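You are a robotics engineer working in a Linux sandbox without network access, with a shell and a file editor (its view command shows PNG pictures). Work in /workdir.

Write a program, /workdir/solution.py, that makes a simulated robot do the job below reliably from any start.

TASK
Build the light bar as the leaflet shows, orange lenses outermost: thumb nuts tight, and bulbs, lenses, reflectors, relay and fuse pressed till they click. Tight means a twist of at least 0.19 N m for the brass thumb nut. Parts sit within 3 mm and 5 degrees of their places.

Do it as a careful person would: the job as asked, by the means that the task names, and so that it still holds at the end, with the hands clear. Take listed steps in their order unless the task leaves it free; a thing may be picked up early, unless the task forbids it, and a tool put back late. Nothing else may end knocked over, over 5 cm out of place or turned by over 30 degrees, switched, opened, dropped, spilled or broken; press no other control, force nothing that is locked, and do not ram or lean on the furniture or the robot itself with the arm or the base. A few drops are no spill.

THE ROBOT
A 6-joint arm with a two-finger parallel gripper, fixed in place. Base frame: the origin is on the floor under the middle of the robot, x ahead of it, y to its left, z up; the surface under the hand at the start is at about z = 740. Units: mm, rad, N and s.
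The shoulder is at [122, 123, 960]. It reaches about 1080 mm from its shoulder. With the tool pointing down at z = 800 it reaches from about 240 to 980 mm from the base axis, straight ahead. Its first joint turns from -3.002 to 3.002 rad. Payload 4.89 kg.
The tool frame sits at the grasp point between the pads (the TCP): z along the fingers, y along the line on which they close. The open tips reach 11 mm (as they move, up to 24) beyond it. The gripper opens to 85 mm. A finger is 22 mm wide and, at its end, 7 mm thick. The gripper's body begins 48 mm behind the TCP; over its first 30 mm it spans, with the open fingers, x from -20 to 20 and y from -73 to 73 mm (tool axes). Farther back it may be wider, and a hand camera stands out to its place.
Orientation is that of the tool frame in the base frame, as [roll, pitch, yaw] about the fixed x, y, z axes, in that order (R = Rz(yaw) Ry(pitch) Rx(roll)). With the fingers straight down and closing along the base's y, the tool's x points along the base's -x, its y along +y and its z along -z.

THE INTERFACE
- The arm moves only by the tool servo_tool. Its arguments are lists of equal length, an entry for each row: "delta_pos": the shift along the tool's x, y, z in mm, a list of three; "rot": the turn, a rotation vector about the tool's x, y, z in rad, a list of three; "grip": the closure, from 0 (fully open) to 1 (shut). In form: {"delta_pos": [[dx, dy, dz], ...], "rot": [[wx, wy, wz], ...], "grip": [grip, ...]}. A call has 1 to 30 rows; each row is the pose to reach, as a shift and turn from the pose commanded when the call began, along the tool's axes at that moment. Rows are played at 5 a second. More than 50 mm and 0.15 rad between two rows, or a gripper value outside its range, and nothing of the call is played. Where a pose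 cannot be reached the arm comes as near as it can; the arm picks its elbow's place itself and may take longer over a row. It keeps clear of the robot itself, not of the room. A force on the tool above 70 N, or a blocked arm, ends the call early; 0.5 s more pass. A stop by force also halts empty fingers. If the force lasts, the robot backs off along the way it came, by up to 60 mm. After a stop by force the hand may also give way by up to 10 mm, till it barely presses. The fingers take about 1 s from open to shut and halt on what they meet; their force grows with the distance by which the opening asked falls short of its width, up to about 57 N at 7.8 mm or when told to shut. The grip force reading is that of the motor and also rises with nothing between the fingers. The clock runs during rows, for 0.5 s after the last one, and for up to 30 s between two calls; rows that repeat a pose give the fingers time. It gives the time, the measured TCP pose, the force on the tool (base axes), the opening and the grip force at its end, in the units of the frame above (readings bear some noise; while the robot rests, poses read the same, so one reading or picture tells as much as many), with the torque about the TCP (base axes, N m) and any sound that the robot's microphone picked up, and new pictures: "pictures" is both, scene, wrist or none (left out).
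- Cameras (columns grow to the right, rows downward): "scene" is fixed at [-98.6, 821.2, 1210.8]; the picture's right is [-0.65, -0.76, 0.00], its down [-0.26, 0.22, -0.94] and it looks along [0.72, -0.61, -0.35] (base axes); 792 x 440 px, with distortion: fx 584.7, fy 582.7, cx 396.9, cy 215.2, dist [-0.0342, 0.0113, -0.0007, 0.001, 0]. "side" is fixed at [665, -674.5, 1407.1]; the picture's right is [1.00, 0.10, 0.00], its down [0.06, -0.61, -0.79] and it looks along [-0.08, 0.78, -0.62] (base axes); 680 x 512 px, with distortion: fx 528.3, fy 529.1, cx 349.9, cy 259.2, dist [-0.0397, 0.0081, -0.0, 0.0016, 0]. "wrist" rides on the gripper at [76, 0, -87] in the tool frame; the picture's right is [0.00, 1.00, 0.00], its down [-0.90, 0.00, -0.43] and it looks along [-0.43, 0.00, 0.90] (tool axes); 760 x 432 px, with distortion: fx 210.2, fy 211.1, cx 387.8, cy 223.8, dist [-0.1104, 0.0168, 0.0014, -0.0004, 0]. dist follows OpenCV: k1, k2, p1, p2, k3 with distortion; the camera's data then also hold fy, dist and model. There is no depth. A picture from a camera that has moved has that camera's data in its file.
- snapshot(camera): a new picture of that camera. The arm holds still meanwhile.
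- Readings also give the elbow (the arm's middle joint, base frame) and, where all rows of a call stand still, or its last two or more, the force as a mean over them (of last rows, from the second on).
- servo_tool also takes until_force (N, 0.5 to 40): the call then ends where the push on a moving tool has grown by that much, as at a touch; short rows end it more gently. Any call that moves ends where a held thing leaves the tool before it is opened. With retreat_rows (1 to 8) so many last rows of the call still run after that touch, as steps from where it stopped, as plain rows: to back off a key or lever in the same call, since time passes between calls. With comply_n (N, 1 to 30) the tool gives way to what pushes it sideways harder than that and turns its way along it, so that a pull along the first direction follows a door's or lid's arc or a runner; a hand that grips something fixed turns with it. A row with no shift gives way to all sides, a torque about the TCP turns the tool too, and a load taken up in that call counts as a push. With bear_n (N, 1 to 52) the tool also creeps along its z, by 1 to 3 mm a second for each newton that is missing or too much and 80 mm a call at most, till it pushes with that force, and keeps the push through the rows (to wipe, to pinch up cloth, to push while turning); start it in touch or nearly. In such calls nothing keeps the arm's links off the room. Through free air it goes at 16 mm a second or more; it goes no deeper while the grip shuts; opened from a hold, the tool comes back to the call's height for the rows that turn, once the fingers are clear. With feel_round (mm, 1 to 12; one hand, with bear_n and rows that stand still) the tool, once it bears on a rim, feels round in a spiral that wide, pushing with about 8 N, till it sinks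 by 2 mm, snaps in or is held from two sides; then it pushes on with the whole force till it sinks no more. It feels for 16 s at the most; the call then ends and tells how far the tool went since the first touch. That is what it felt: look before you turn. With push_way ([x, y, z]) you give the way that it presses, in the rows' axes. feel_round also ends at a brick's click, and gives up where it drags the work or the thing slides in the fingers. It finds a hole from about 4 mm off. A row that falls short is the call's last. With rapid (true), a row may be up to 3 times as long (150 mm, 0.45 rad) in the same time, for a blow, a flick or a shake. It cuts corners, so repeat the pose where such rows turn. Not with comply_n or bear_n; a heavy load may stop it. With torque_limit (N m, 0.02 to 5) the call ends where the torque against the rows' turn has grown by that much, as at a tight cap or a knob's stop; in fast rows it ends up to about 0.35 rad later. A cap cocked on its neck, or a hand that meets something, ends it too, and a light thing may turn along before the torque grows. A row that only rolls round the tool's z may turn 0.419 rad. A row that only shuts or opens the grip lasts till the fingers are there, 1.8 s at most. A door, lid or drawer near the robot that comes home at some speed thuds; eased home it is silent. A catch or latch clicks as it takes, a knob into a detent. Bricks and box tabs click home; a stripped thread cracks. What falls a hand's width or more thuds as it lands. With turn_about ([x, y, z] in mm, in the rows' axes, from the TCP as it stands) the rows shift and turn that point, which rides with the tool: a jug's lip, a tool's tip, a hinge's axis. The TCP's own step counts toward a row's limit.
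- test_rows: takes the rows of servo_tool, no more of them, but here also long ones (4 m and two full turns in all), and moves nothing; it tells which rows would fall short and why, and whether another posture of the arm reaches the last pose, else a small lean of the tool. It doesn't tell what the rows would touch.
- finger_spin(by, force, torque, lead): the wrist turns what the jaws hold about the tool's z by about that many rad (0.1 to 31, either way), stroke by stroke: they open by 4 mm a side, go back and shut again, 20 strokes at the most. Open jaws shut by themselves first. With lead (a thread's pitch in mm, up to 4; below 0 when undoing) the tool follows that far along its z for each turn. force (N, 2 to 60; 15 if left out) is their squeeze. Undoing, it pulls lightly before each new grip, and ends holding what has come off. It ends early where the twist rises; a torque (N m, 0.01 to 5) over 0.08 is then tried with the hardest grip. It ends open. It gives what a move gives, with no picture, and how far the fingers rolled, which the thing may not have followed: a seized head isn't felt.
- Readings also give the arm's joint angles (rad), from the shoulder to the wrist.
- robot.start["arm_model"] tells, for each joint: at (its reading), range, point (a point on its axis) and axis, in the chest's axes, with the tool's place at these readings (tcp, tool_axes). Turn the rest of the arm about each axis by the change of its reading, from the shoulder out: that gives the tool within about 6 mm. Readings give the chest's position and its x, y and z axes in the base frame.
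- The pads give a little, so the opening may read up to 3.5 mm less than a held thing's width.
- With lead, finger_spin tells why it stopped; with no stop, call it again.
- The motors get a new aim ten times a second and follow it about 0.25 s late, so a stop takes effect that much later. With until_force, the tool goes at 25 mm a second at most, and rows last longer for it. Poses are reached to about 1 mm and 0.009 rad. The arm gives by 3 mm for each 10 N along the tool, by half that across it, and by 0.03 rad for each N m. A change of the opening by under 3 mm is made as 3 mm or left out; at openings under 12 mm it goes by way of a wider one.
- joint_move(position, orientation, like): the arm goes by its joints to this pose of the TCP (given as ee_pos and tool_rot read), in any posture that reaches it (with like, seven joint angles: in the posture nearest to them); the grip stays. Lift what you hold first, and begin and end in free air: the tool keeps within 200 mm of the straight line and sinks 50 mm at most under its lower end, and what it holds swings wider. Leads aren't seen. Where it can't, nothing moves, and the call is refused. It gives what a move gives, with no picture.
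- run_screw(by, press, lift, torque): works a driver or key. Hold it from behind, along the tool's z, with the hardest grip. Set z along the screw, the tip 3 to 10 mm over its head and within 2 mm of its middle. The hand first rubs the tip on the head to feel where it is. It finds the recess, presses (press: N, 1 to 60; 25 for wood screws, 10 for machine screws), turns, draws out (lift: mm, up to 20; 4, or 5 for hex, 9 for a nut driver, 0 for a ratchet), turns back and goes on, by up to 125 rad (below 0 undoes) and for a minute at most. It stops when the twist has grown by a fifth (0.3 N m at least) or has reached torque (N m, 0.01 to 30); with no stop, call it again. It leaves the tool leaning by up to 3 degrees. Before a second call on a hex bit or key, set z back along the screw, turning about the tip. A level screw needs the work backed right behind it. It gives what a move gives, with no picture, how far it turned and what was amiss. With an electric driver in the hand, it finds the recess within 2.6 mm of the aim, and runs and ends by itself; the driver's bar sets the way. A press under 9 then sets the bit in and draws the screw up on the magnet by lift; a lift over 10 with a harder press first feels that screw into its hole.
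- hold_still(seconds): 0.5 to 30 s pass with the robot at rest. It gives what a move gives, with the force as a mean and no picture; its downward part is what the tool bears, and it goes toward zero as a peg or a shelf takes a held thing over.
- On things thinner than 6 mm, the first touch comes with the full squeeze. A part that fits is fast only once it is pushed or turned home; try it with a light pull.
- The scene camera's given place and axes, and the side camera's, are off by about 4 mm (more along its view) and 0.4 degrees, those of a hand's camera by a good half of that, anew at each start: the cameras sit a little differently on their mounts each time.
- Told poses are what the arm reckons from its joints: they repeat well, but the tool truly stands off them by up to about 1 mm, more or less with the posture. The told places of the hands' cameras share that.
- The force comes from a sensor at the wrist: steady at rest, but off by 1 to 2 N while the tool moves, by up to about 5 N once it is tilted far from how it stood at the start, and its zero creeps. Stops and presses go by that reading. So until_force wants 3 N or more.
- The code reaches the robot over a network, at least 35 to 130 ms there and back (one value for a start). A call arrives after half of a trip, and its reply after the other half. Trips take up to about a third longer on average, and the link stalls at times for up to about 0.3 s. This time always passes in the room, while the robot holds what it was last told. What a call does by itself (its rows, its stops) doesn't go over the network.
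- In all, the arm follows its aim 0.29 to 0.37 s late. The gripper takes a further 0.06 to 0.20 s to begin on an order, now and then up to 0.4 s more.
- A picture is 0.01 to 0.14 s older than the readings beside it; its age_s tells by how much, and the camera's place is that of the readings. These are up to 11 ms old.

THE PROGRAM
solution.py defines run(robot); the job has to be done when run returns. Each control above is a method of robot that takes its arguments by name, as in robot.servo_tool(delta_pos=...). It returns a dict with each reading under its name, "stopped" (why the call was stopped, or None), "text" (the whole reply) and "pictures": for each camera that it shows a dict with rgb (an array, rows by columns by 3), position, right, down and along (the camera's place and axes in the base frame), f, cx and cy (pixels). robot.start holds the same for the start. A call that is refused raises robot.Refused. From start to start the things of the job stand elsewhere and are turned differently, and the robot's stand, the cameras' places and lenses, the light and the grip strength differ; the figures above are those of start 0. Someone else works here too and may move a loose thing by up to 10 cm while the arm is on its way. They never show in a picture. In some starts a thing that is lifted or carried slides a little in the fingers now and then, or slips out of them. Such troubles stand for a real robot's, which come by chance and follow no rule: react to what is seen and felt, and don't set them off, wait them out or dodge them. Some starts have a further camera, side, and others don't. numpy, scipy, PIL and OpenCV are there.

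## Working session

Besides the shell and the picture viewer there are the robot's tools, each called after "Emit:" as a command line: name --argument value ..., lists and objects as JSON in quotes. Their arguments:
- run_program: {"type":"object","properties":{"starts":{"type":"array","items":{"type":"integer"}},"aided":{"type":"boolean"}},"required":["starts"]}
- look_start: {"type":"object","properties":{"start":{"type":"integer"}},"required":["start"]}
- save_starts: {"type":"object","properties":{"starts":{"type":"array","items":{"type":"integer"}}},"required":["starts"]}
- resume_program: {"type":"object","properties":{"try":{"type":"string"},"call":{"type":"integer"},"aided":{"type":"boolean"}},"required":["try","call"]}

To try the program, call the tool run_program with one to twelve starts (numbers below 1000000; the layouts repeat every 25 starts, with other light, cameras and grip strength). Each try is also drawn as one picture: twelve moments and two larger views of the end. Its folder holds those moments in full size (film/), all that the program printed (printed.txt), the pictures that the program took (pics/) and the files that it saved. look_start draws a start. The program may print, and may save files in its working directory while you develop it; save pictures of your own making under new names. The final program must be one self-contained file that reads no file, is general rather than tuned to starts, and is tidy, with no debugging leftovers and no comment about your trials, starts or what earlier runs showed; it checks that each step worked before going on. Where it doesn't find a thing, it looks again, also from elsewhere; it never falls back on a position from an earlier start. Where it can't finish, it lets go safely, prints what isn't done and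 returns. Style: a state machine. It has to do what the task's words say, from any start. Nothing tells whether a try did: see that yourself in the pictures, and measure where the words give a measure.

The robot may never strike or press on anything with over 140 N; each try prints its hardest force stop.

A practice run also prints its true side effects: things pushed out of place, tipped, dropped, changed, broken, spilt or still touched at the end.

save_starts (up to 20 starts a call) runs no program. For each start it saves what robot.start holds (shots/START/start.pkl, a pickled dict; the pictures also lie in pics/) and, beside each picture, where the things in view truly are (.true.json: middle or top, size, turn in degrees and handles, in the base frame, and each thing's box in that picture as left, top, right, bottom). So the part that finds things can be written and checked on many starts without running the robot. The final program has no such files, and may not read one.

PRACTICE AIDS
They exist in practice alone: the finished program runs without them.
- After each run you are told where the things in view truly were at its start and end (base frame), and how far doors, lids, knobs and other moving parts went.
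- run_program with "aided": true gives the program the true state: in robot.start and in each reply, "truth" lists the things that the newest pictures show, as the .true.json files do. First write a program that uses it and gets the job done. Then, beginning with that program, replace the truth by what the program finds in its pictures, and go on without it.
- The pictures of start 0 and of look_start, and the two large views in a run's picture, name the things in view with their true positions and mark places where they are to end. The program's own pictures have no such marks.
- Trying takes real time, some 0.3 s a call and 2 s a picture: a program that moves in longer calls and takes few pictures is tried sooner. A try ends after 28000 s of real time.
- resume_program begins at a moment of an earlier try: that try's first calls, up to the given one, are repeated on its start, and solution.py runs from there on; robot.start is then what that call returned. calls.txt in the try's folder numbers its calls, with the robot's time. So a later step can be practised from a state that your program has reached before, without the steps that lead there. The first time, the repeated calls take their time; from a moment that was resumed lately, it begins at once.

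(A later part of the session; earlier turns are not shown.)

```bash
cd /workdir && cat src/50_find.py src/55_job.py src/60_scene.py
```

```text
# ---------------------------------------------------------------- finding small coloured things

class Search:
    """What is needed to tell a small part by its colour and to guess how it lies. `ups` are the
    directions of its frame that point up where it lies flat."""

    def __init__(self, model, paint, ups):
        self.model, self.bit = model, BITS[paint]
        own = model.skin[model.paints == self.bit]
        self.heart, self.size = Z * np.percentile(own[:, 2], [25, 75]).mean(), np.ptp(own, axis=0)
        painted = np.flatnonzero(model.paints != BITS["any"])
        self.chosen = np.random.default_rng(0).permutation(painted)[:130]
        self.patch = model.patch * len(painted) / len(self.chosen)
        self.rests = [np.array([turn(Z, yaw * DEG) @ swing(up, Z) @ shift(-self.heart)
                                for yaw in range(0, 360 if up[2] == 0 else 1 if model in ROUND else 180, 15)])
                      for up in ups]

    def cover(self, poses, layers):
        """For each pose, the area in mm2 that would have the right colour less that which wouldn't."""
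        turns = poses[:, :3, :3].transpose(0, 2, 1)
        points = self.model.skin[self.chosen] @ turns + poses[:, None, :3, 3]
        normals, paints, total = self.model.normals[self.chosen] @ turns, self.model.paints[self.chosen], 0
        for view, layer in layers.items():
            bits = view.lookup(points, layer)
            worth = np.select([bits & paints > 0, bits & BITS["any"] > 0, bits == BITS["taken"]], [1, 0.5, 0], -1)
            facing = np.maximum(normals @ unit(view.eye - points[0, 0]), 0)
            total = total + worth * facing @ np.where(paints == self.bit, 1, 0.5)
        return total * self.patch / len(layers)

    def shows_colour(self, thing, layers):
        seen = [(view, *skin_seen(thing, view)) for view in layers]
        bits = np.concatenate([view.lookup(points[paints == self.bit], layers[view]) for view, points, paints in seen])
        return np.count_nonzero(bits & self.bit) > 0.3 * len(bits)

    def climb(self, poses, layers, freedom, count):
        """Betters the poses' cover by random steps, and returns the best few that differ, with their cover."""
        chance, covers = np.random.default_rng(1), self.cover(poses, layers)
        for kept, spread in ((8, 4), (8, 3), (6, 2), (4, 1.5), (3, 0.8)):
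            poses = poses[np.argsort(-covers)[:kept * count]]
            brood = 40 * count // len(poses)
            tries = np.repeat(poses, brood, axis=0)
            steps = chance.normal(0, spread, (len(tries), 6)) * freedom
            steps[::brood] = 0
            hearts = tries[:, :3, :3] @ self.heart + tries[:, :3, 3] + steps[:, :3]
            tries[:, :3, :3] = Rotation.from_rotvec(steps[:, 3:]).as_matrix() @ tries[:, :3, :3]
            tries[:, :3, 3] = hearts - tries[:, :3, :3] @ self.heart
            covers = self.cover(tries, layers).reshape(-1, brood)
            poses, covers = tries[np.arange(len(poses)) * brood + covers.argmax(1)], covers.max(1)
        distinct = []
        for k in np.argsort(-covers):
            if not any(alike(self.model, poses[k], pose, 25 * DEG) and abs(pose[2, 3] - poses[k, 2, 3]) < 4
                       for _, pose in distinct):
                distinct.append((covers[k], poses[k]))
        return distinct[:count]

    def flat_guesses(self, point, ray, layers):
        for rests in self.rests:
            heights = TABLE_Z + np.array([0, BOARD_TOP, BAR_TOP]) - apply(rests[0], self.model.corners)[:, 2].min()
            poses = np.vstack([shift(point + ray * (height - point[2]) / ray[2]) @ rests for height in heights])
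            yield from self.climb(poses, layers, [1, 1, 0, 0, 0, 0.03], 2)

    def tumbled_guesses(self, point, ray, layers):
        turns = [frame(rotation) @ shift(-self.heart) for rotation in Rotation.random(100, 0).as_matrix()]
        return self.climb(shift(point) @ np.vstack([turns, *self.rests]), layers, [1, 1, 1, 0.04, 0.04, 0.04], 4)

    def mixups(self, pose):
        """The poses that the coloured body could be mistaken for."""
        found = [pose]
        for swap in Rotation.create_group("O").as_matrix():
            other = pose @ about(self.heart, frame(swap))
            same_shape = np.all(np.abs(np.abs(swap @ self.size) - self.size) < 9)
            if same_shape and not any(alike(self.model, other, earlier, 0.1) for earlier in found):
                found.append(other)
        return found[1:]


ROUND = (NUT, BULB, REFLECTOR)
SEARCHES = {search.model: search for search in [
    Search(RED_LENS, "red", [Z, X, Y]), Search(REFLECTOR, "red", [Z]), Search(ORANGE_LENS, "orange", [Z, X, Y]),
    Search(RELAY, "blue", [-Z, X]), Search(NUT, "brass", [Z, -Z, X]), Search(FUSE, "yellow", [Z, X, Y]),
    Search(BULB, "yellow", [Z, -Z, X])]}
BLOBS = [BITS["red"], BITS["orange"], BITS["blue"], BITS["brass"] | BITS["yellow"]]
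FAIR, GOOD = 0.5, 0.85


def alike(model, pose, other, limit):
    """Whether two poses are turned the same way, given that each part looks the same after half a turn."""
    return angle_between(pose[:3, 2], other[:3, 2]) < limit and (
        model in ROUND or abs(pose[:3, 0] @ other[:3, 0]) > np.cos(limit))


def identify(point, ray, searches, layers, others, hint=None):
    """The part that best explains the colour seen along a ray through a point, if any does."""
    views, results = list(layers), [(0, Thing(None, None), None)]
    others = [other for other in others if norm(other.middle - point) < other.model.radius + 50]

    def attempt(search, pose):
        thing = Thing(search.model, pose)
        borne, length = fit(thing, views, others, reaches=(5, 3, 2))
        share = paint_share(thing, views, others)
        thing.likeness = borne / length * share / thing.model.clearness
        merit = (borne - 0.12 * length) * share * max(search.cover(thing.pose[None], layers)[0], 0) ** 0.3
        if thing.model in (RED_LENS, ORANGE_LENS) and thing.pose[2, 2] < 0.5:
            merit *= 0.75
        if thing.cloud[:, 2].min() > TABLE_Z - 4 and search.shows_colour(thing, layers):
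            results.append((merit, thing, search))
            results.sort(key=lambda result: -result[0])

    if hint is not None:
        attempt(searches[0], hint)
    for guess in (Search.flat_guesses, Search.tumbled_guesses, Search.flat_guesses):
        guesses = [(cover, search, pose) for search in searches for cover, pose in guess(search, point, ray, layers)]
        most = max(cover for cover, _, _ in guesses)
        for cover, search, pose in guesses:
            if cover > max(0.5 * most, 25):
                attempt(search, pose)
        _, thing, search = results[0]
        for pose in search.mixups(thing.pose) if thing.likeness > 0.3 else ():
            attempt(search, pose)
        _, thing, search = results[0]
        if thing.likeness > GOOD or most < 25 or (search is None and guess is Search.tumbled_guesses):
            break
        if search:
            point, ray = apply(thing.pose, search.heart), Z
    return results[0][1] if results[0][1].likeness > FAIR else None


def blot(layers, thing):
    """Marks what a known thing hides, or shows of its own colour, as taken."""
    for view, layer in layers.items():
        mask = np.zeros(layer.shape, np.uint8)
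        if thing.model in SEARCHES:
            groups = [thing.model.corners]
        else:
            groups = [point + 3 * np.vstack([X, Y, -X, -Y]) for point in thing.model.skin[thing.model.paints == BITS["brass"]]]
        for group in groups:
            if apply(inverse(view.camera) @ thing.pose, group[0])[2] > 10:
                cv2.fillConvexPoly(mask, cv2.convexHull(np.int32(view.project(apply(thing.pose, group)) + 0.5)), 1)
        layer[cv2.dilate(mask, np.ones((5, 5))) > 0] = BITS["taken"]


def open_layers(views, known):
    """The paints that each view shows, with the known things blotted out."""
    layers = {view: view.paints.copy() for view in views}
    for thing in known:
        blot(layers, thing)
    return layers


def blob_rays(view, layer, bits):
    """The rays through the middle of each patch of a colour, with its glare and holes filled in."""
    mask = layer & bits > 0
    mask = ndimage.binary_dilation(ndimage.binary_erosion(mask), iterations=8, mask=mask | (layer & BITS["any"] > 0))
    depth = cv2.distanceTransform(np.uint8(ndimage.binary_fill_holes(mask)), cv2.DIST_L2, 3)
    labels = ndimage.label(depth > 1.3)[0]
    for k, (rows, columns) in enumerate(ndimage.find_objects(labels), 1):
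        inner = depth[rows, columns] * (labels[rows, columns] == k)
        yield view.ray(np.argwhere(inner > 0.9 * inner.max()).mean(0)[::-1] + (columns.start, rows.start))


def discover(views, known, searched):
    """Finds the small parts that the views show besides the known things, at points that `searched` admits."""
    layers, found = open_layers(views, known), []
    for bits in BLOBS:
        tried = []
        for view in views:
            for ray in blob_rays(view, layers[view], bits):
                line = view.eye + np.outer((TABLE_Z + np.arange(4, 50, 2) - view.eye[2]) / min(ray[2], -0.1), ray)
                near = {other: layers[other] for other in nearest(views, line[6])} if searched(line[6]) else {}
                if view not in near or len(near) < 2:
                    continue
                votes = np.mean([other.lookup(line, layer) & (bits | BITS["any"]) > 0 for other, layer in near.items()], 0)
                point = line[votes == votes.max()][:12].mean(0)
                if votes.max() < 0.5 or any(norm(point - place) < 6 for place in tried):
                    continue
                tried.append(point)
                thing = identify(point, ray, [search for search in SEARCHES.values() if search.bit & bits], near, known + found)
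                if thing and all(norm(thing.middle - other.middle) > 12 for other in known + found):
                    found.append(thing)
                    blot(layers, thing)
    return found


def recognise(thing, views, others):
    """The thing as new views show it at about its known place, or None if it isn't there."""
    if thing.model in SEARCHES:
        search = SEARCHES[thing.model]
        return identify(apply(thing.pose, search.heart), Z, [search], open_layers(views, others), others, thing.pose)
    plate = Thing(thing.model, thing.pose)
    plate.likeness = likeness(plate, views, others, reaches=(7, 5, 3, 2))
    return plate if plate.likeness > FAIR + 0.1 else None


# ---------------------------------------------------------------- the job

@dataclass(eq=False)
class Kind:
    name: str
    model: Model
    body: tuple  # the heights between which the fingers may take it
    entry: float  # how far above its seat it first meets what guides it
    rests: tuple  # which of its directions point up where it is put down to be gripped anew, best first
    clicks: bool = True
    drop: float = 0.0  # how far above its seat it may be let go

    @cached_property
    def grips(self):
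        """Ways to take it: the tool's axes and the pads' middle in its frame, its width, and the gripped face."""
        found = []
        for axis in range(self.model in ROUND, 3 if self.model.radius < 30 else 2):
            heights = self.model.corners[:, 2]
            body = self.model.corners[heights < 0.1 if axis == 2 else (heights >= self.body[0]) & (heights <= self.body[1])]
            low, high = body.min(0), body.max(0)
            if axis == 2:
                high[2] = heights.max()
            elif self.model in ROUND:
                low[0] = high[0] = 0
            size, middle = high - low, (high + low) / 2
            if size[axis] > 60:
                continue
            face = np.array(list(itertools.product(*[
                np.linspace(-side / 2, side / 2, int(side) + 1) if k != axis else [0] for k, side in enumerate(size)])))
            for angle, flip in itertools.product(np.arange(0, 360, 7.5) * DEG, (0, np.pi)):
                pose = shift(middle) @ swing(Y, np.eye(3)[axis]) @ turn(Y, angle) @ turn(Z, flip)
                found.append((pose, size[axis], (face @ pose[:3, :3])[:, ::2]))
        return found


KINDS = {kind.model: kind for kind in [
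    Kind("gasket", GASKET, (0, 4), 26, (Z,), clicks=False, drop=3.0),
    Kind("lamp back", BACK, (0, 9.8), 22, (Z,), clicks=False),
    Kind("thumb nut", NUT, (6, 17.6), 12, (Z, X), clicks=False),
    Kind("bulb", BULB, (13, 26.6), 10, (X,)),
    Kind("red lens", RED_LENS, (0, 26), 5, (Z, X, Y)),
    Kind("orange lens", ORANGE_LENS, (0, 26), 5, (Z, X, Y)),
    Kind("reflector", REFLECTOR, (0, 7.8), 5, (Z, X)),
    Kind("relay", RELAY, (11.2, 36.9), 11.2, (X, Y)),
    Kind("fuse", FUSE, (12.6, 33), 12.6, (Y,))]}


@dataclass(eq=False)
class Job:
    """One part's place: `spot` in the frame of the bar, or of the part that fills the `host` job."""
    kind: Kind
    where: str
    spot: tuple
    host: "Job" = None
    part: Thing = None
    done: bool = False
    attempts: int = 0

    def __str__(self):
        return f"{self.where} {self.kind.name}".strip()


def leaflet_jobs():
    sides = list(zip(("left", "right"), LAMPS))
    backs = [Job(KINDS[BACK], side, (x, y, BAR_TOP + 4)) for side, (x, y) in sides]
    ends = [(back, f"{back.where} {end}", sign * np.sign(back.spot[0]))
            for back in backs for end, sign in (("outer", 1), ("inner", -1))]
    return [*[Job(KINDS[GASKET], side, (x, y, BAR_TOP)) for side, (x, y) in sides],
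            *backs,
            *[Job(KINDS[NUT], end, tuple(np.add(back.spot, (way * HOLES[1], 0, 10)))) for back, end, way in ends],
            *[Job(KINDS[BULB], end, (way * BAYS[1], 0, 3.2), back) for back, end, way in ends],
            *[Job(KINDS[RED_LENS], back.where, (way * BAYS[1], 0, 10), back) for back, _, way in ends[1::2]],
            *[Job(KINDS[ORANGE_LENS], back.where, (way * BAYS[1], 0, 10), back) for back, _, way in ends[::2]],
            *[Job(KINDS[REFLECTOR], side, (*peg, BAR_TOP)) for (side, _), peg in zip(sides, PEGS)],
            Job(KINDS[RELAY], "", (*RELAY_SOCKET, 15.3)),
            Job(KINDS[FUSE], "", (*FUSE_SOCKET, 15))]


# ---------------------------------------------------------------- what is known of the bench

class Bench:
    def __init__(self):
        self.bar, self.leaflet, self.boards, self.cloth = None, None, [], np.zeros((0, 3))
        self.loose, self.fitted = [], []

    @property
    def level(self):
        return self.bar.pose[2, 3] if self.bar else TABLE_Z

    def things(self, without=None):
        return [thing for thing in [self.bar, *self.boards, *self.fitted, *self.loose] if thing and thing is not without]

    def neighbours(self, thing):
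        return [other for other in self.things(thing)
                if norm(other.middle - thing.middle) < other.model.radius + thing.model.radius + 40]

    def seat(self, job):
        return (job.host.part if job.host else self.bar).pose @ shift(job.spot)

    def move_bar(self, pose):
        for thing in self.fitted:
            thing.pose = pose @ inverse(self.bar.pose) @ thing.pose
        self.bar.pose = pose

    def floor(self, points):
        """The height of the table, a board or the bar's plate under each point."""
        heights = np.full(len(points), self.level)
        for thing, top in [(board, BOARD_TOP) for board in self.boards] + [(self.bar, BAR_TOP)]:
            heights[thing.spans(points, 2)] = self.level + top
        return heights

    def obstacles(self, without=None):
        """Points on all that stands above the floor, grown sideways by as much as its place is uncertain."""
        clouds = [self.cloth, self.leaflet.cloud if self.leaflet else np.zeros((0, 3))]
        for thing in self.things(without):
            model, margin = thing.model, 1.2 if thing in self.loose else 0.5
            skin = apply(thing.pose, model.skin) + model.normals @ thing.pose[:3, :3].T * [margin, margin, 0]
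            clouds += [skin[skin[:, 2] > self.floor(skin) + 1], apply(thing.pose, model.points)]
        return np.vstack(clouds)

    def within(self, points, margin):
        """Which points lie between or on the boards, or no farther out than the margin."""
        outline = cv2.convexHull(np.float32([apply(board.pose, board.model.corners)[:, :2] for board in self.boards]).reshape(-1, 2))
        return np.array([cv2.pointPolygonTest(outline, point[:2].tolist(), True) > -margin for point in points])

    def may_hold_part(self, point):
        return self.within([point], 260)[0] and not self.leaflet.spans(point, 3)

    def settle(self, thing):
        """Levels a thing that lies all but flat on the floor."""
        up = max([*np.eye(3), *-np.eye(3)], key=lambda axis: thing.pose[2, :3] @ axis)
        if thing.model in ROUND and up[2] == 0:
            up = unit(thing.pose[2, :3] * [1, 1, 0])
        level = about(thing.middle, swing(thing.pose[:3, :3] @ up, Z)) @ thing.pose
        gap = apply(level, thing.model.corners)[:, 2].min() - self.floor(thing.middle[None])[0]
        if angle_between(thing.pose[:3, :3] @ up, Z) < 1.2 / thing.model.radius and abs(gap) < 1.2:
            thing.pose = shift(-0.7 * gap * Z) @ level

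    def review(self, views, centre, radius):
        """Brings the loose things round a point up to date from new views."""
        for thing in sorted(self.loose, key=lambda thing: -norm(thing.middle - centre)):
            near = nearest(views, thing.middle)
            if norm(thing.middle - centre) < radius + thing.model.radius and len(near) > 1:
                others = self.neighbours(thing)
                seen = recognise(thing, near, others)
                if seen:
                    thing.pose, thing.likeness = seen.pose, seen.likeness
                    self.settle(thing)
                elif sum(visible(thing.middle[None], view, others)[0] for view in near) > 1:
                    self.loose.remove(thing)
        for thing in discover(views, self.things(), lambda point: norm(point - centre) < radius + 80 and self.may_hold_part(point)):
            self.settle(thing)
            self.loose.append(thing)

    def find_plates(self, model, count, views):
        """Looks for gaskets or lamp backs, at each height that they may lie at, till that many are known."""
        zone = np.vstack([apply(board.pose, 1.3 * board.model.corners) for board in self.boards])
        thickness = model.solids[0].profile[-1, 0]
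        for height in (16.5, BOARD_TOP, 0) if model is GASKET else (BOARD_TOP, 0, 16.5):
            while sum(thing.model is model for thing in self.loose) < count:
                plates = [thing for thing in self.things() if thing.model in (GASKET, BACK)]
                plate = locate([model], shift(Z * (self.level + height)), self.level + height + thickness, views, zone, plates, 3)
                if not plate or plate.likeness < FAIR + 0.1:
                    break
                self.loose.append(plate)

    def find_cloth(self, views):
        low, high = self.bar.middle - (750, 750, 15), self.bar.middle + (750, 750, 90)
        grid = np.mgrid[tuple(slice(a, b, 9) for a, b in zip(low, high))].reshape(3, -1).T
        green, shown = np.zeros((2, len(grid)))
        for view in views:
            inside = view.shows(grid)
            shown += inside
            green += inside & (view.lookup(grid, cv2.dilate(view.paints & BITS["green"], np.ones((7, 7)))) > 0)
        self.cloth = grid[(green > 1) & (green > 0.85 * shown)]
```

```bash
cd /workdir && cat src/65_plan.py src/70_arm.py
```

```text
# ---------------------------------------------------------------- planning grips

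def hand_corners(opening):
    """Outermost points of the fingers, the gripper's body and the camera, in the tool frame."""
    half, tip = opening / 2, finger_tip(opening)
    ledges = [(11, half, tip), (11, half + 8, tip), (14, half + 31, tip - 46), (20, max(half + 31, 66), -60), (36, 36, -75)]
    return np.array([(a * x, b * y, z) for x, y, z in ledges for a in (-1, 1) for b in (-1, 1)]
                    + [(x, y, z) for x, z in ((98, -75), (108, -100)) for y in (-24, 24)])


def headroom(points, opening):
    """How far the hand can advance along its z before it meets any of the points (in the tool frame)."""
    x, y, z = np.abs(points[:, 0]), np.abs(points[:, 1]), points[:, 2]
    out, tip = y - opening / 2, finger_tip(opening)
    front = np.select(
        [(x < 11.3) & (out > -0.3) & (out < 8), (x < 15) & (out > 0) & (out < 33), (x < 21) & (out < 20),
         (x < 21) & (y < max(opening / 2 + 33, 68)), (np.hypot(x, y) < 46) | (np.abs(points[:, 0] - 70) < 40) & (y < 26)],
        [tip, tip - 17 - 1.1 * np.maximum(out - 8, 0), tip - 38, -45, -72], -1000)
    return (z - front).min(initial=1000)


@dataclass
class Move:
    """Takes a part, seen in `pose`, with the tool at `grip` in its frame, and brings it to `target`."""
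    cost: float
    pose: np.ndarray = None
    grip: np.ndarray = None
    width: float = 0.0
    opening: float = 0.0
    target: np.ndarray = None
    final: bool = False


class Planner:
    SAFE_HEIGHT = 72  # above the table, for the lowest point of the hand and of what it holds
    RELEASE = 9  # how much wider than a part the fingers open to let it go

    def __init__(self, kinematics, bench):
        self.kinematics, self.bench = kinematics, bench

    def outward(self, point):
        return unit((point - self.kinematics.origin) * [1, 1, 0])

    def raised(self, pose, load=np.zeros((0, 3))):
        """The pose, lifted till the hand and the load's points (in the tool frame) are at the safe height."""
        lowest = apply(pose, np.vstack([hand_corners(0), hand_corners(85), load]))[:, 2].min()
        cloth = self.bench.cloth[norm(self.bench.cloth[:, :2] - pose[:2, 3]) < 75, 2]
        return shift(Z * max(max([self.bench.level + self.SAFE_HEIGHT, *cloth]) - lowest, 0)) @ pose

    def path(self, start, end, load):
        """Rows that take the arm by its joints from one posture to another, high enough; None if it is barred."""
        ends = [self.kinematics.chain(posture)[0][2, 3] for posture in (start, end)]
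        for count in itertools.accumulate(itertools.repeat(1), lambda count, _: int(1.15 * count) + 1):
            poses = []
            for share in np.linspace(0, 1, count + 1):
                pose = self.kinematics.chain(start + (end - start) * share)[0]
                pose[2, 3] = max(pose[2, 3], ends[0] + (ends[1] - ends[0]) * share)
                poses.append(self.raised(pose, load))
            if all(rows_between(a, b) == 1 for a, b in zip(poses, poses[1:])) or count > 150:
                postures = [self.kinematics.solve(pose) for pose in poses[1:-1]]
                return poses if all(posture is None or self.arm_is_clear(posture) for posture in postures) else None

    def viewpoint(self, eye, way, lean):
        """A pose that has the camera at or near `eye`, facing a level `way`, with the fingers leaning that way."""
        for back, more, higher in sorted(itertools.product(range(0, 300, 20), (0, -0.2, 0.2, -0.4), (0, 40, 100)),
                                         key=lambda change: change[0] + 150 * abs(change[1]) + change[2]):
            pose = turn(Z, heading(way)) @ turn(Y, -lean - more) @ DOWN @ shift(-Mount.STATED[:3, 3])
            pose = self.raised(shift(eye - back * self.outward(eye) + higher * Z) @ pose)
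            if self.effort(pose) < np.inf:
                return pose
        return None

    def close_ups(self, point, height, swivel=0.0):
        way = turn(Z, swivel)[:3, :3] @ self.outward(point)
        eyes = [point + height * (Z - back * way + side * np.cross(Z, way)) for back, side in ((0.1, 0.6), (0.75, 0), (0.1, -0.6))]
        return [self.viewpoint(eye, way, 22 * DEG) for eye in eyes]

    def arm_is_clear(self, posture):
        pose, joints = self.kinematics.chain(posture)
        links = np.vstack([np.linspace(a, b, 5) for a, b in zip(joints, [*joints[1:], apply(pose, -130 * Z)])])
        if links[:, 2].min() < self.bench.level + 85:
            return False
        if not self.bench.leaflet:
            return True
        hand = apply(pose, hand_corners(60))
        offset = np.abs(apply(inverse(self.bench.leaflet.pose), np.vstack([links, hand])) - LEAFLET.middle)
        gaps = norm(np.maximum(offset - np.ptp(LEAFLET.corners, axis=0) / 2, 0))
        return gaps[:len(links)].min() > 75 and gaps[len(links):].min() > 10

    def effort(self, pose):
        """How awkward a pose of the tool is; infinite where the arm can't take it."""
        lean = angle_between(pose[:3, 2], -Z)
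        posture = self.kinematics.solve(pose) if lean < 63 * DEG else None
        if posture is None or not self.arm_is_clear(posture):
            return np.inf
        return lean ** 2 + 3 * max(lean - 0.85, 0) + 0.02 * posture[5] ** 2 + 0.15 / posture[2] + 0.2 / np.sin(posture[4]) - 0.2

    def room(self, pose, opening, obstacles):
        """How far the hand can advance from the pose and still keep off the floor and the obstacles."""
        corners = apply(pose, hand_corners(opening))
        above = corners[:, 2] - self.bench.floor(corners) - np.where(np.arange(len(corners)) < 8, 1.0, 4.0)
        return min(above.min() / -pose[2, 2], headroom(apply(inverse(pose), obstacles), opening) - 0.8)

    def options(self, poses, grip, bias=0.0):
        """The part's poses that a grip reaches, easiest first. `bias` counts against its top pointing outward."""
        efforts = [(self.effort(pose @ grip) + bias * (1 + pose[:3, 2] @ self.outward(pose[:3, 3])), k)
                   for k, pose in enumerate(poses) if pose[2, :3] @ grip[:3, 2] < -0.45]
        return [(effort, poses[k]) for effort, k in sorted(efforts) if effort < np.inf]

    def best_move(self, part, targets, final, skew=0.0):
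        """The cheapest way to bring the part to one of the target poses in one grip, if there is any.
        With `skew`, the fingers turn it by that much where it lies as they shut."""
        kind, best = KINDS[part.model], Move(12.0)
        obstacles, reach = self.bench.obstacles(part), 135 + part.model.radius
        part = Thing(part.model, about(part.middle, turn(Z, skew)) @ part.pose)
        here = np.vstack([obstacles[norm(obstacles - part.middle) < reach], part.cloud[::3]])
        there = obstacles[norm(obstacles - targets[0][:3, 3]) < reach]
        slides = (0, -15, 15, -30, 30, -45, 45, -58, 58) if part.model.radius > 50 else (0, -3, 3, -6, 6, -9, 9)
        choices, poses = [], twins(part.model, part.pose, False)
        for grip, width, face in kind.grips:
            if not (final and part.model is NUT) or grip[2, 2] < -0.999:
                picks = self.options(poses, grip)
                places = self.options(targets, grip, 0 if final else 0.5) if picks else []
                choices += [(picks[0][0] + places[0][0], grip, width, face, picks, places)] if places else []
        for least, centred, width, face, picks, places in sorted(choices, key=lambda choice: choice[0]):
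            for slide in slides[:1] if final and part.model is NUT else slides:
                grip = centred @ shift(slide, 0, -finger_tip(width))
                band = face[np.abs(face[:, 0] - slide) < 11] - (slide, 0)
                if not len(band):
                    continue
                deepest = min(band[:, 1].min() + 20, band[:, 1].max() + 3, 4.3 if final and part.model is NUT else 99)
                bound = least + hold_cost(band, deepest, slide)
                starts = [(effort + 2 / spare, pose, width + 2 * spare,
                           min(self.room(pose @ grip, width + gap, here) for gap in (2, spare, 2 * spare)))
                          for effort, pose in picks if bound + effort - picks[0][0] + 0.25 < best.cost
                          for spare in np.array([8, 4.5, 2.2]) + 16 * abs(skew)]
                starts = [start for start in starts if start[3] > band[:, 1].min() + 2.5]
                ends = [(effort, target, min(self.room(target @ grip, width + gap, there) for gap in (0, self.RELEASE)))
                        for effort, target in places if starts and bound + effort - places[0][0] < best.cost]
                for start, end in itertools.product(frontier(starts), frontier(ends)):
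                    depth = min(start[-1], end[-1], deepest)
                    move = Move(start[0] + end[0] + hold_cost(band, depth, slide), start[1], grip @ shift(Z * depth),
                                width, start[2], end[1], final)
                    if move.cost < best.cost and self.can_lift(move, part.model):
                        best = move
        return best if best.pose is not None else None

    def can_lift(self, move, model):
        load = apply(inverse(move.grip), model.corners)
        return all(self.effort(tool) < np.inf and self.effort(self.raised(tool, load)) < np.inf
                   for tool in (move.pose @ move.grip, move.target @ move.grip))

    def to_seat(self, part, job):
        targets = twins(part.model, shift(Z * job.kind.drop) @ self.bench.seat(job), True)
        skews = (0, 8, -8, 15, -15, 22, -22) if part.model.radius > 50 else (0,)
        return next(filter(None, (self.best_move(part, targets, True, skew * DEG) for skew in skews)), None)

    def free_spots(self, part):
        """Level places between the boards with room round them, the handiest first."""
        corners = np.vstack([apply(board.pose, board.model.corners) for board in self.bench.boards])[:, :2]
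        grid = np.mgrid[tuple(slice(low, high, 15) for low, high in zip(corners.min(0), corners.max(0)))].reshape(2, -1).T
        grid = grid[self.bench.within(grid, -part.model.radius / 2 - 20)]
        spots = np.column_stack([grid, self.bench.floor(np.insert(grid, 2, self.bench.level, axis=1))])
        space = cKDTree(self.bench.obstacles(part)[:, :2]).query(grid)[0] - part.model.radius
        reach = norm(grid - self.kinematics.origin[:2])
        costs = 60 / np.maximum(space + 10, 0.1) + np.abs(reach - 580) / 150 + norm(spots - part.middle) / 1000
        chosen = []
        for spot in spots[np.argsort(costs)][np.sort(costs) < 12]:
            if all(norm(spot - other) > 60 for other in chosen):
                chosen.append(spot)
        return chosen[:3]

    def aside(self, part, job=None):
        """A move to a free place. With a job, it leaves the part so that it can then go to its seat,
        or failing that, turned a step that way."""
        kind, halfway = KINDS[part.model], None
        for spot in self.free_spots(part):
            for up in kind.rests:
                lying = swing(up, Z) @ shift(-part.model.middle)
                lying[2, 3] -= apply(lying, part.model.corners)[:, 2].min()
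                targets = [shift(spot) @ turn(Z, yaw * DEG) @ lying @ turn(Z, spin)
                           for yaw in range(0, 360, 20) for spin in (0, np.pi)[:1 + (up[2] == 0)]]
                for _ in range(4):
                    move = self.best_move(part, targets, False)
                    if not move:
                        break
                    if not job or self.leads_on(part, move.target, job):
                        return move
                    if not halfway and part.pose[2, 2] < -0.5:
                        halfway = move
                    targets = [target for target in targets if not alike(part.model, target, move.target, 30 * DEG)]
                    if not targets or halfway and len(kind.rests) == 2 and part.model in ROUND:
                        break
            if halfway:
                return halfway
        return None

    def leads_on(self, part, pose, job):
        actual, part.pose = part.pose, pose
        move, part.pose = self.to_seat(part, job), actual
        return move is not None


def rows_between(pose, other, step=46.0):
    change = inverse(pose) @ other
    return int(max(norm(change[:3, 3]) / step, norm(rotvec(change)) / 0.138)) + 1


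def twins(model, pose, all_round):
    """Poses in which the part looks the same; the first has its y level."""
    if model not in ROUND:
        return [pose, pose @ turn(Z, np.pi)][:1 + all_round]
    level = np.arctan2(pose[2, 1], pose[2, 0]) if abs(pose[2, 2]) < 0.999 else 0
    return [pose @ turn(Z, level + spin * DEG) for spin in range(0, 360 if all_round else 180, 15)]


def frontier(options):
    """Drops the options (cost first, room last) that a cheaper one with as much room makes needless."""
    kept = []
    for option in sorted(options, key=lambda option: option[0]):
        if not kept or option[-1] > kept[-1][-1] + 0.2:
            kept.append(option)
    return kept


def hold_cost(band, depth, slide):
    """How insecure a hold is, from the points of the gripped face that lie in line with the pads."""
    held = band[band[:, 1] < depth]
    bite = np.minimum(depth - held[:, 1], 11 - np.abs(held[:, 0])).max(initial=0)
    if bite < 2.5:
        return np.inf
    return 5 / bite + (5 + norm(held.mean(0) + (slide, 0)) / 4) / (norm(held.std(0)) + 0.1) + abs(slide) / 40


# ---------------------------------------------------------------- moving the arm

class Setback(Exception):
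    """A step didn't go as planned."""


class Arm:
    FULL_OPENING = 85.3

    def __init__(self, robot, planner):
        self.robot, self.planner, self.mount = robot, planner, Mount()
        self.clicked = False
        self.note(robot.start)
        self.asked_opening, self.tare = self.opening, self.force

    def note(self, reply):
        self.reply, self.stopped = reply, reply.get("stopped")
        self.pose = frame(Rotation.from_euler("xyz", reply["tool_rot"]).as_matrix(), reply["ee_pos"])
        self.posture = np.delete(reply["joint angles"], 2)
        self.opening, self.force = reply["grip_width"], np.array(reply["wrist_force"])
        self.clicked |= "click" in reply["text"]

    @property
    def push(self):
        """How hard the hand presses down."""
        return self.force[2] - self.tare[2]

    def view(self):
        return View(self.reply["pictures"]["wrist"], self.pose[:3, 3], self.opening, self.mount)

    def play(self, poses, look=False, **options):
        """Goes through the poses, one a row, till it is stopped; `look` takes a picture at the end."""
        grip = float(np.clip(1 - self.asked_opening / self.FULL_OPENING, 0, 1))
        for first in range(0, len(poses), 30):
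            rows = [inverse(self.pose) @ pose for pose in poses[first:first + 30]]
            picture = "wrist" if look and first + 30 >= len(poses) else "none"
            self.note(self.robot.servo_tool(delta_pos=[row[:3, 3].tolist() for row in rows],
                                            rot=[rotvec(row).tolist() for row in rows],
                                            grip=[grip] * len(rows), pictures=picture, **options))
            if self.stopped:
                break

    def line(self, *poses, step=46.0):
        rows = [self.pose]
        for pose in poses:
            start, count = rows[-1], rows_between(rows[-1], pose, step)
            change = np.append(pose[:3, 3] - start[:3, 3], rotvec(pose @ inverse(start)))
            rows += [nudged(start, change * (k + 1) / count) for k in range(count)]
        return rows[1:]

    def glide(self, *poses, step=46.0, look=False):
        """Moves in straight lines through free air."""
        self.play(self.line(*poses, step=step) + [poses[-1]] * look, look)
        if self.stopped:
            raise Setback(f"the arm was stopped: {self.stopped}")
        self.tare = self.force
        return self.view() if look else None

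    def travel(self, pose, load=np.zeros((0, 3)), look=False):
        """Rises to the safe height and goes to the pose; nearer to the base if the leaflet is in the way."""
        kinematics, start = self.planner.kinematics, self.planner.raised(self.pose, load)
        if start[2, 3] > self.pose[2, 3] + 3:
            self.glide(start, step=20)
        drawn_in = [shift(kinematics.origin + 450 * self.planner.outward(end[:3, 3])) @ frame(end[:3, :3])
                    for end in (self.pose, pose)]
        upright = [about(end[:3, 3], swing(end[:3, 2], -Z)) @ end for end in drawn_in]
        for stops in ([pose], [*drawn_in, pose], [*upright, pose]):
            postures = [self.posture] + [kinematics.solve(stop) for stop in stops]
            if all(posture is not None for posture in postures):
                legs = [self.planner.path(a, b, load) for a, b in zip(postures, postures[1:])]
                if all(legs):
                    return self.glide(*[row for leg in legs for row in leg[1:]], look=look)
        raise Setback("the arm has no clear way")

    def feel(self, pose, force=5.0, step=5.0, look=False):
        """Moves slowly in a straight line, and tells whether it touched something on the way."""
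        self.play(self.line(pose, step=step), look, until_force=force)
        return bool(self.stopped)

    def bear(self, force, seconds, **options):
        """Presses straight down."""
        self.play([self.pose] * round(5 * seconds), bear_n=force, push_way=(-self.pose[2, :3]).tolist(), **options)

    def ease(self):
        """Takes the push off by as much as the arm has given under it."""
        give = self.pose[:3, :3].T @ (self.force - self.tare) * [0.15, 0.15, 0.3]
        if norm(give) > 0.6:
            self.play([self.pose @ shift(0.9 * give)])

    def open_to(self, opening):
        self.asked_opening = opening
        self.play([self.pose] * 2)

    def spin(self, **options):
        self.note(self.robot.finger_spin(**options))
        self.asked_opening = self.opening
```

```bash
cd /workdir && cat src/80_build.py harness.py mk.py build.sh
```

```text
# ---------------------------------------------------------------- the state machine

class State(Enum):
    OVERVIEW = auto()
    CALIBRATE = auto()
    SURVEY = auto()
    CHOOSE = auto()
    INSPECT = auto()
    PICK = auto()
    SET_DOWN = auto()
    ALIGN = auto()
    INSERT = auto()
    TIGHTEN = auto()
    PRESS = auto()
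    CHECK = auto()
    RECOVER = auto()
    FINISH = auto()
    END = auto()


class Builder:
    """Each state is a method that does its step, checks it and returns the next state."""

    ATTEMPTS = 10
    PITCH, TWIST = 0.8, 0.26

    def __init__(self, robot):
        self.bench, self.jobs = Bench(), leaflet_jobs()
        self.planner = Planner(Kinematics(robot.start), self.bench)
        self.arm = Arm(robot, self.planner)
        self.job = self.part = self.move = self.in_hand = None
        self.surveys = 0

    def run(self, state=State.OVERVIEW):
        while state is not State.END:
            try:
                state = getattr(self, state.name.lower())()
            except (Setback, self.arm.robot.Refused) as trouble:
                print(f"{self.job or 'start'}: {trouble}")
                state = State.RECOVER if self.job and state is not State.RECOVER else State.END

    def pictures(self, poses):
        self.arm.asked_opening = Arm.FULL_OPENING
        return [self.arm.travel(pose, look=True) for pose in poses if pose is not None]

    def overview(self):
        bench, origin = self.bench, self.planner.kinematics.origin

        def high_pose(azimuth):
            return shift(origin) @ turn(Z, azimuth * DEG) @ shift(620, 0, 160) @ DOWN

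        def find(models, stance, level, centre, half):
            thing = locate(models, shift(Z * TABLE_Z) @ stance, TABLE_Z + level, views,
                           centre + np.outer((-half, half), X + Y), bench.things(), 5)
            return thing if thing and thing.likeness > 0.3 else None

        views = []
        for azimuth in (15, 60, -30, 105, -75):
            views += self.pictures([high_pose(azimuth)])
            bar = find([BAR], np.eye(4), BAR_TOP - 1, self.arm.pose[:3, 3], 400)
            if bar and bar.likeness > 0.6:
                break
        else:
            raise Setback("the bar isn't to be seen")
        views += self.pictures(high_pose(heading(bar.middle - origin) / DEG + change) for change in (30, 0, -30))
        bench.bar = find([BAR], np.eye(4), BAR_TOP - 1, bar.middle, 40) or bar
        calibrate(self.arm.mount, bench.bar, views)
        balance(self.arm.mount, bench.bar, views)
        for _ in BOARDS:
            bench.boards += filter(None, [find(BOARDS[:1], np.eye(4), BOARD_TOP, bar.middle, 450)])
        behind = bar.middle + 250 * self.planner.outward(bar.middle)
        bench.leaflet = find([LEAFLET], LEAFLET_STANCE, 0, behind, 220)
        if len(bench.boards) < 2 or not bench.leaflet:
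            raise Setback("the boards or the leaflet aren't to be seen")
        return State.CALIBRATE

    def calibrate(self):
        bar, poses = self.bench.bar, []
        way = self.planner.outward(bar.middle)
        for yaw, height, lean in ((-2.3, 100, 0 * X), (-1.4, 90, X), (-0.5, 170, 0 * X), (0, 70, -Y), (0, 70, 0 * X),
                                  (1.0, 90, -X), (2.0, 120, 0 * X)):
            choices = (self.planner.raised(shift(bar.middle - back * way + height * Z) @ turn(Z, heading(way))
                                           @ turn(lean, 0.45) @ turn(Z, yaw) @ DOWN) for back in (25, 60, 100))
            poses.append(next((pose for pose in choices if self.planner.effort(pose) < np.inf), None))
        views = self.pictures(poses)
        calibrate(self.arm.mount, bar, views)
        balance(self.arm.mount, bar, views)
        if likeness(Thing(BAR, bar.pose), views) < FAIR:
            raise Setback("the hand camera couldn't be calibrated")
        return State.SURVEY

    def survey(self):
        bench, first = self.bench, self.surveys == 0
        middle = np.mean([board.middle for board in bench.boards], axis=0)
        way = unit(np.cross(bench.boards[0].middle - bench.boards[1].middle, Z))
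        way *= np.sign(way @ self.planner.outward(middle))
        spots = []
        for k, along in enumerate((-480, -350, -220, -75, 75, 220, 350, 480)):
            spots += [(ahead, along) for ahead in ((-160, -40, 80) if abs(along) > 300 else (-160, -20))[::(-1) ** k]]
        self.surveys += 1
        views = self.pictures(self.planner.viewpoint(middle + ahead * way + along * np.cross(Z, way) + 190 * Z, way, 0)
                              for ahead, along in spots[::-1])
        bench.review(views, middle, np.inf)
        for model in (GASKET, BACK):
            bench.find_plates(model, sum(job.kind.model is model and not job.part for job in self.jobs), views)
        if first:
            bench.find_cloth(views)
        for k, board in enumerate(bench.boards):
            board.pose[2, 3] = bench.level
            choices = [Thing(model, board.pose @ turn(Z, yaw)) for model in BOARDS for yaw in (0, np.pi)]
            bench.boards[k] = max(choices, key=lambda choice: likeness(choice, nearest(views, board.middle, 6), bench.loose, SLIDING, (7, 5, 3, 2)))
        return State.CHOOSE

    def choose(self):
        self.job = job = next((job for job in self.jobs if not job.done), None)
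        if not job or job.attempts >= self.ATTEMPTS:
            return State.FINISH
        job.attempts += 1
        if job.part:
            return State.CHECK
        parts = [thing for thing in self.bench.loose if thing.model is job.kind.model]
        if not parts:
            job.attempts += 2
            return State.SURVEY
        self.part = min(parts, key=lambda part: norm(part.middle - self.bench.seat(job)[:3, 3]))
        return State.INSPECT

    def inspect(self):
        part, planner = self.part, self.planner
        centre = part.middle
        views = self.pictures(planner.close_ups(centre, 90 + 0.7 * part.model.radius))
        self.bench.review(views, centre, 40)
        if part not in self.bench.loose or norm(part.middle - centre) > 25:
            return State.CHOOSE
        self.move = planner.to_seat(part, self.job) or planner.aside(part, self.job)
        if not self.move:
            raise Setback("the part can't be reached")
        return State.PICK

    def pick(self):
        arm, part, move = self.arm, self.part, self.move
        tool = move.pose @ move.grip
        arm.asked_opening = move.opening
        view = arm.travel(self.planner.raised(tool), look=True)
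        seen = Thing(part.model, part.pose)
        if likeness(seen, [view], self.bench.neighbours(part), leeway(1, 1, 0.1, 1e-3, 1e-3, 1e-3), (3, 2)) < 0.3:
            raise Setback("the part is no longer where it was seen")
        offset = shift(seen.middle - part.middle)
        tool = offset @ tool
        if arm.feel(tool):
            if arm.pose[2, 3] > tool[2, 3] + 2.5:
                raise Setback("the fingers met something on their way down")
            arm.ease()
            arm.play([shift(Z) @ arm.pose])
        elif norm(arm.pose[:3, 3] - tool[:3, 3]) > 0.3:
            arm.play([tool])
        self.in_hand = inverse(arm.pose) @ offset @ move.pose
        arm.open_to(0)
        if not -5 < arm.opening - move.width < 2:
            self.in_hand = None
            raise Setback("the fingers missed the part")
        return State.ALIGN if move.final else State.SET_DOWN

    def carry(self, target):
        """Brings the held part over the target and returns the view from there."""
        load = apply(self.in_hand, self.part.model.corners)
        self.arm.feel(shift(14 * Z) @ self.arm.pose, force=35)
        return self.arm.travel(self.planner.raised(target @ inverse(self.in_hand), load), load, look=True)

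    def see_held(self, view):
        """Finds how the part sits in the fingers, which leave it free only to slide and turn between them."""
        held = Thing(self.part.model, view.tool @ self.in_hand)
        held.likeness = likeness(held, [view], (), leeway(0.3, 0.2, 0.3, 0.003, 0.02, 0.003, axes=view.tool[:3, :3]), (3, 2, 2))
        if self.arm.opening < self.move.width - 6:
            raise Setback("the part has slipped out")
        self.in_hand = inverse(view.tool) @ held.pose
        return held

    def let_go(self):
        self.arm.ease()
        if self.in_hand is not None:
            self.part.pose, self.in_hand = self.arm.pose @ self.in_hand, None
        self.arm.open_to(self.move.width + Planner.RELEASE)

    def set_down(self):
        self.see_held(self.carry(self.move.target))
        tool = self.move.target @ inverse(self.in_hand)
        if not self.arm.feel(shift(3 * Z) @ tool):
            self.arm.feel(shift(-0.7 * Z) @ tool, force=3, step=1)
        self.let_go()
        return State.CHOOSE

    def see_seat(self, view, held):
        """Finds the seat in the view; this also makes up for where the arm errs in this posture."""
        bench, host = self.bench, self.job.host
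        bar = Thing(BAR, bench.bar.pose)
        bar.likeness = likeness(bar, [view], [*held, *bench.fitted], leeway(1, 1, 0.02, 1e-5, 1e-5, 0.003), (4, 3, 2))
        if bar.likeness < 0.3:
            raise Setback("the bar is no longer where it was seen")
        seat = bar.pose @ inverse(bench.bar.pose) @ bench.seat(self.job)
        if host:
            back = Thing(BACK, seat @ shift(np.negative(self.job.spot)))
            others = [*held, *[thing for thing in bench.fitted if thing is not host.part]]
            back.likeness = likeness(back, [view], others, leeway(1, 1, 0.05, 1e-5, 1e-5, 0.005), (3, 2))
            seat = back.pose @ shift(self.job.spot)
        return seat

    def align(self):
        arm, job = self.arm, self.job
        twist = frame(self.bench.seat(job)[:3, :3].T @ self.move.target[:3, :3])
        view = self.carry(self.move.target)
        self.seat = self.see_seat(view, [self.see_held(view)]) @ twist
        touched = arm.feel(shift((job.kind.entry + 4) * Z) @ self.seat @ inverse(self.in_hand), look=True)
        view = arm.view()
        self.seat = self.see_seat(view, [self.see_held(view)]) @ twist
        if touched:
            raise Setback("the part met something above its seat")
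        arm.glide(shift((job.kind.entry + 2.5) * Z) @ self.seat @ inverse(self.in_hand))
        return State.INSERT

    def height(self):
        return (self.arm.pose @ self.in_hand)[2, 3] - self.seat[2, 3]

    def insert(self):
        arm, job, kind = self.arm, self.job, self.job.kind
        arm.clicked = False
        arm.feel(shift(Z * (kind.drop - 1 - self.height())) @ arm.pose, force=4, step=2)
        if self.height() > kind.entry - 2:
            arm.bear(8, 1, feel_round=3)
            if not kind.clicks and kind.model is not NUT:
                arm.feel(shift(Z * (kind.drop - 1 - self.height())) @ arm.pose, force=4, step=2)
        if kind.clicks and not arm.clicked:
            arm.bear(45, 2)
        job.part = self.part
        self.bench.loose.remove(self.part)
        self.bench.fitted.append(self.part)
        if kind.model is NUT:
            return State.TIGHTEN
        self.let_go()
        self.part.pose = self.seat
        return State.CHECK

    def tighten(self):
        arm = self.arm
        self.in_hand, self.part.pose = None, self.seat
        for _ in range(6):
            arm.spin(by=31, torque=self.TWIST, lead=self.PITCH)
            if arm.stopped:
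                break
        return State.CHECK

    def check(self):
        job = self.job
        views = self.pictures(self.planner.close_ups(job.part.middle, 90 + 0.7 * job.part.model.radius)[::2])
        job.part.likeness = likeness(job.part, views, self.bench.neighbours(job.part))
        job.done = True
        return State.CHOOSE

    def recover(self):
        return State.END

    def finish(self):
        return State.END


def run(robot):
    Builder(robot).run()


# ======== dev harness
import pickle, io, base64, time, traceback
np.set_printoptions(precision=2, suppress=True, linewidth=200)
_MODELS=[BAR,*BOARDS,LEAFLET,*KINDS,*KINDS.values()]
class _P(pickle.Pickler):
    def persistent_id(s,o):
        if isinstance(o,(Model,Kind)): return ('m',[o is m for m in _MODELS].index(True))
        if isinstance(o,type) and o in (Thing,Job,Bench,Mount,Move): return ('c',o.__name__)
class _U(pickle.Unpickler):
    def persistent_load(s,p): return _MODELS[p[1]] if p[0]=='m' else globals()[p[1]]
def _dumps(o):
    f=io.BytesIO(); _P(f).dump(o); return f.getvalue()
_LOG=[]
def _log(*a): _LOG.append(' '.join(str(x) for x in a))
def _name(m): return KINDS[m].name if m in KINDS else 'bar' if m is BAR else 'leaflet' if m is LEAFLET else 'board'
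class _Spy:
    def __init__(s,robot): s.r=robot; s.start=robot.start; s.Refused=robot.Refused; s.calls=[]; s.npic=0
    def __getattr__(s,name):
        def f(**kw):
            r=getattr(s.r,name)(**kw); q=dict(r); q['pictures']={k:{a:b for a,b in p.items() if a!='rgb'} for k,p in r['pictures'].items()}
            s.calls.append((name,kw,q))
            o={k:v for k,v in kw.items() if k not in('delta_pos','rot','grip','pictures','push_way')}
            extra=[l for l in r['text'].split('\n') if l.split(':')[0] not in ('time','ee_pos','tool_rot','wrist_force','moment','grip_width','grasp_force','joint angles','elbow','chest position','chest axes')]
            _log(f"   #{len(s.calls)} t{r['time']:.0f} {name[:5]}{len(kw.get('grip',[]))}{'P' if r['pictures'] else ''} {o or ''} {r['ee_pos']} F{r['wrist_force']} Mz{r['moment'][2]} w{r['grip_width']} g{r['grasp_force']}",r['stopped'] or '','|'.join(extra)[:330])
            return r
        return f
_lk=likeness
def likeness(thing,views,*a,**k):
    p=thing.pose; m=thing.middle; r=_lk(thing,views,*a,**k)
    if len(views)<3: _log(f'   like {_name(thing.model)} {r:.2f} d{thing.middle-m} r{rotvec(thing.pose@inverse(p))/DEG}')
    return r
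def run(robot,save=True):
    spy=_Spy(robot); t0=time.time(); state=State.OVERVIEW; saves={}
    if _RESUME:
        bench,jobs,mount,start,surveys=_U(io.BytesIO(base64.b64decode(_RESUME))).load(); spy.start={**start,**robot.start,'arm_model':start['arm_model']}
    b=Builder(spy)
    if _RESUME:
        b.bench=b.planner.bench=bench; b.jobs=jobs; b.arm.mount=mount; b.surveys=surveys; state=State.CHOOSE
        for j,n in zip(jobs,leaflet_jobs()): j.spot=n.spot if not _ONLY else j.spot
    elif _ONLY: b.jobs=[b.jobs[i] for i in _ONLY]
    def wrap_(st):
        f=getattr(b,st.name.lower(),None)
        def g():
            if st is State.CHOOSE: saves[len(spy.calls)]=_dumps((b.bench,b.jobs,b.arm.mount,{k:spy.start[k] for k in('arm_model','chest position')},b.surveys))
            else: _log(st.name,b.job or '',f'@{len(spy.calls)} real{time.time()-t0:.0f}')
            r=f()
            if st is State.SURVEY: _log('   ',[(_name(t.model)[:6],round(float(t.likeness),1)) for t in b.bench.loose],'cloth',len(b.bench.cloth))
            if st is State.CALIBRATE: _log('   bar',b.bench.bar.pose[:3,3],'mount',b.arm.mount.pose[:3,3])
            if r is State.PICK:
                m=b.move; L=lambda p:int(angle_between(p[:3,2],-Z)/DEG*(1 if p[2,0]>-.02 else -1))
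                _log(f'   part {b.part.middle} z{b.part.pose[:3,2]} {b.part.likeness:.2f} move {m.cost:.1f} final={m.final} lean {L(m.pose@m.grip)},{L(m.target@m.grip)} w{m.width:.1f} open{m.opening:.0f} tip{apply(m.grip,Z*finger_tip(m.width))}')
            if st is State.INSERT: _log('   seat',b.seat[:3,3])
            if st is State.CHECK and b.job.part:
                d=inverse(b.bench.seat(b.job))@b.job.part.pose; _log('   off',d[:3,3],d[:3,2],'done',b.job.done)
            return r
        setattr(b,st.name.lower(),g)
    for st in State: wrap_(st)
    h=b.height
    def height(): v=h(); _log(f'   height {v:.1f}'); return v
    b.height=height
    global print
    import builtins
    def print(*a): _log('!!',*a); builtins.print(*a)
    try: b.run(state)
    except BaseException: _log(traceback.format_exc()); builtins.print(traceback.format_exc()[-600:])
    builtins.print(f'done {sum(j.done for j in b.jobs)}/{len(b.jobs)} calls {len(spy.calls)} real {time.time()-t0:.0f}')
    if save:
        open('log.txt','w').write('\n'.join(_LOG)+'\n'); pickle.dump(dict(start={k:v for k,v in spy.start.items() if k!='pictures'},calls=spy.calls,saves=saves,resume=_RESUME,only=_ONLY),open('rec.pkl','wb'))
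    return b
# mk.py [only=0,2,..] [resume=RUN:CALL]  -> solution.py with dev harness
import sys,os,pickle,base64
os.system('./build.sh'); a=dict(x.split('=') for x in sys.argv[1:]); res=None
if 'resume' in a:
    r,c=a['resume'].split(':'); res=base64.b64encode(pickle.load(open(f'runs/{r}/rec.pkl','rb'))['saves'][int(c)])
only=[int(i) for i in a['only'].split(',')] if 'only' in a else None
open('solution.py','w').write(open('sol.py').read()+open('harness.py').read()+f'_ONLY={only}\n_RESUME={res}\n'+(open(a['extra']).read() if 'extra' in a else ''))
#!/bin/bash
cd /workdir; cat src/[0-9]*.py > sol.py
```

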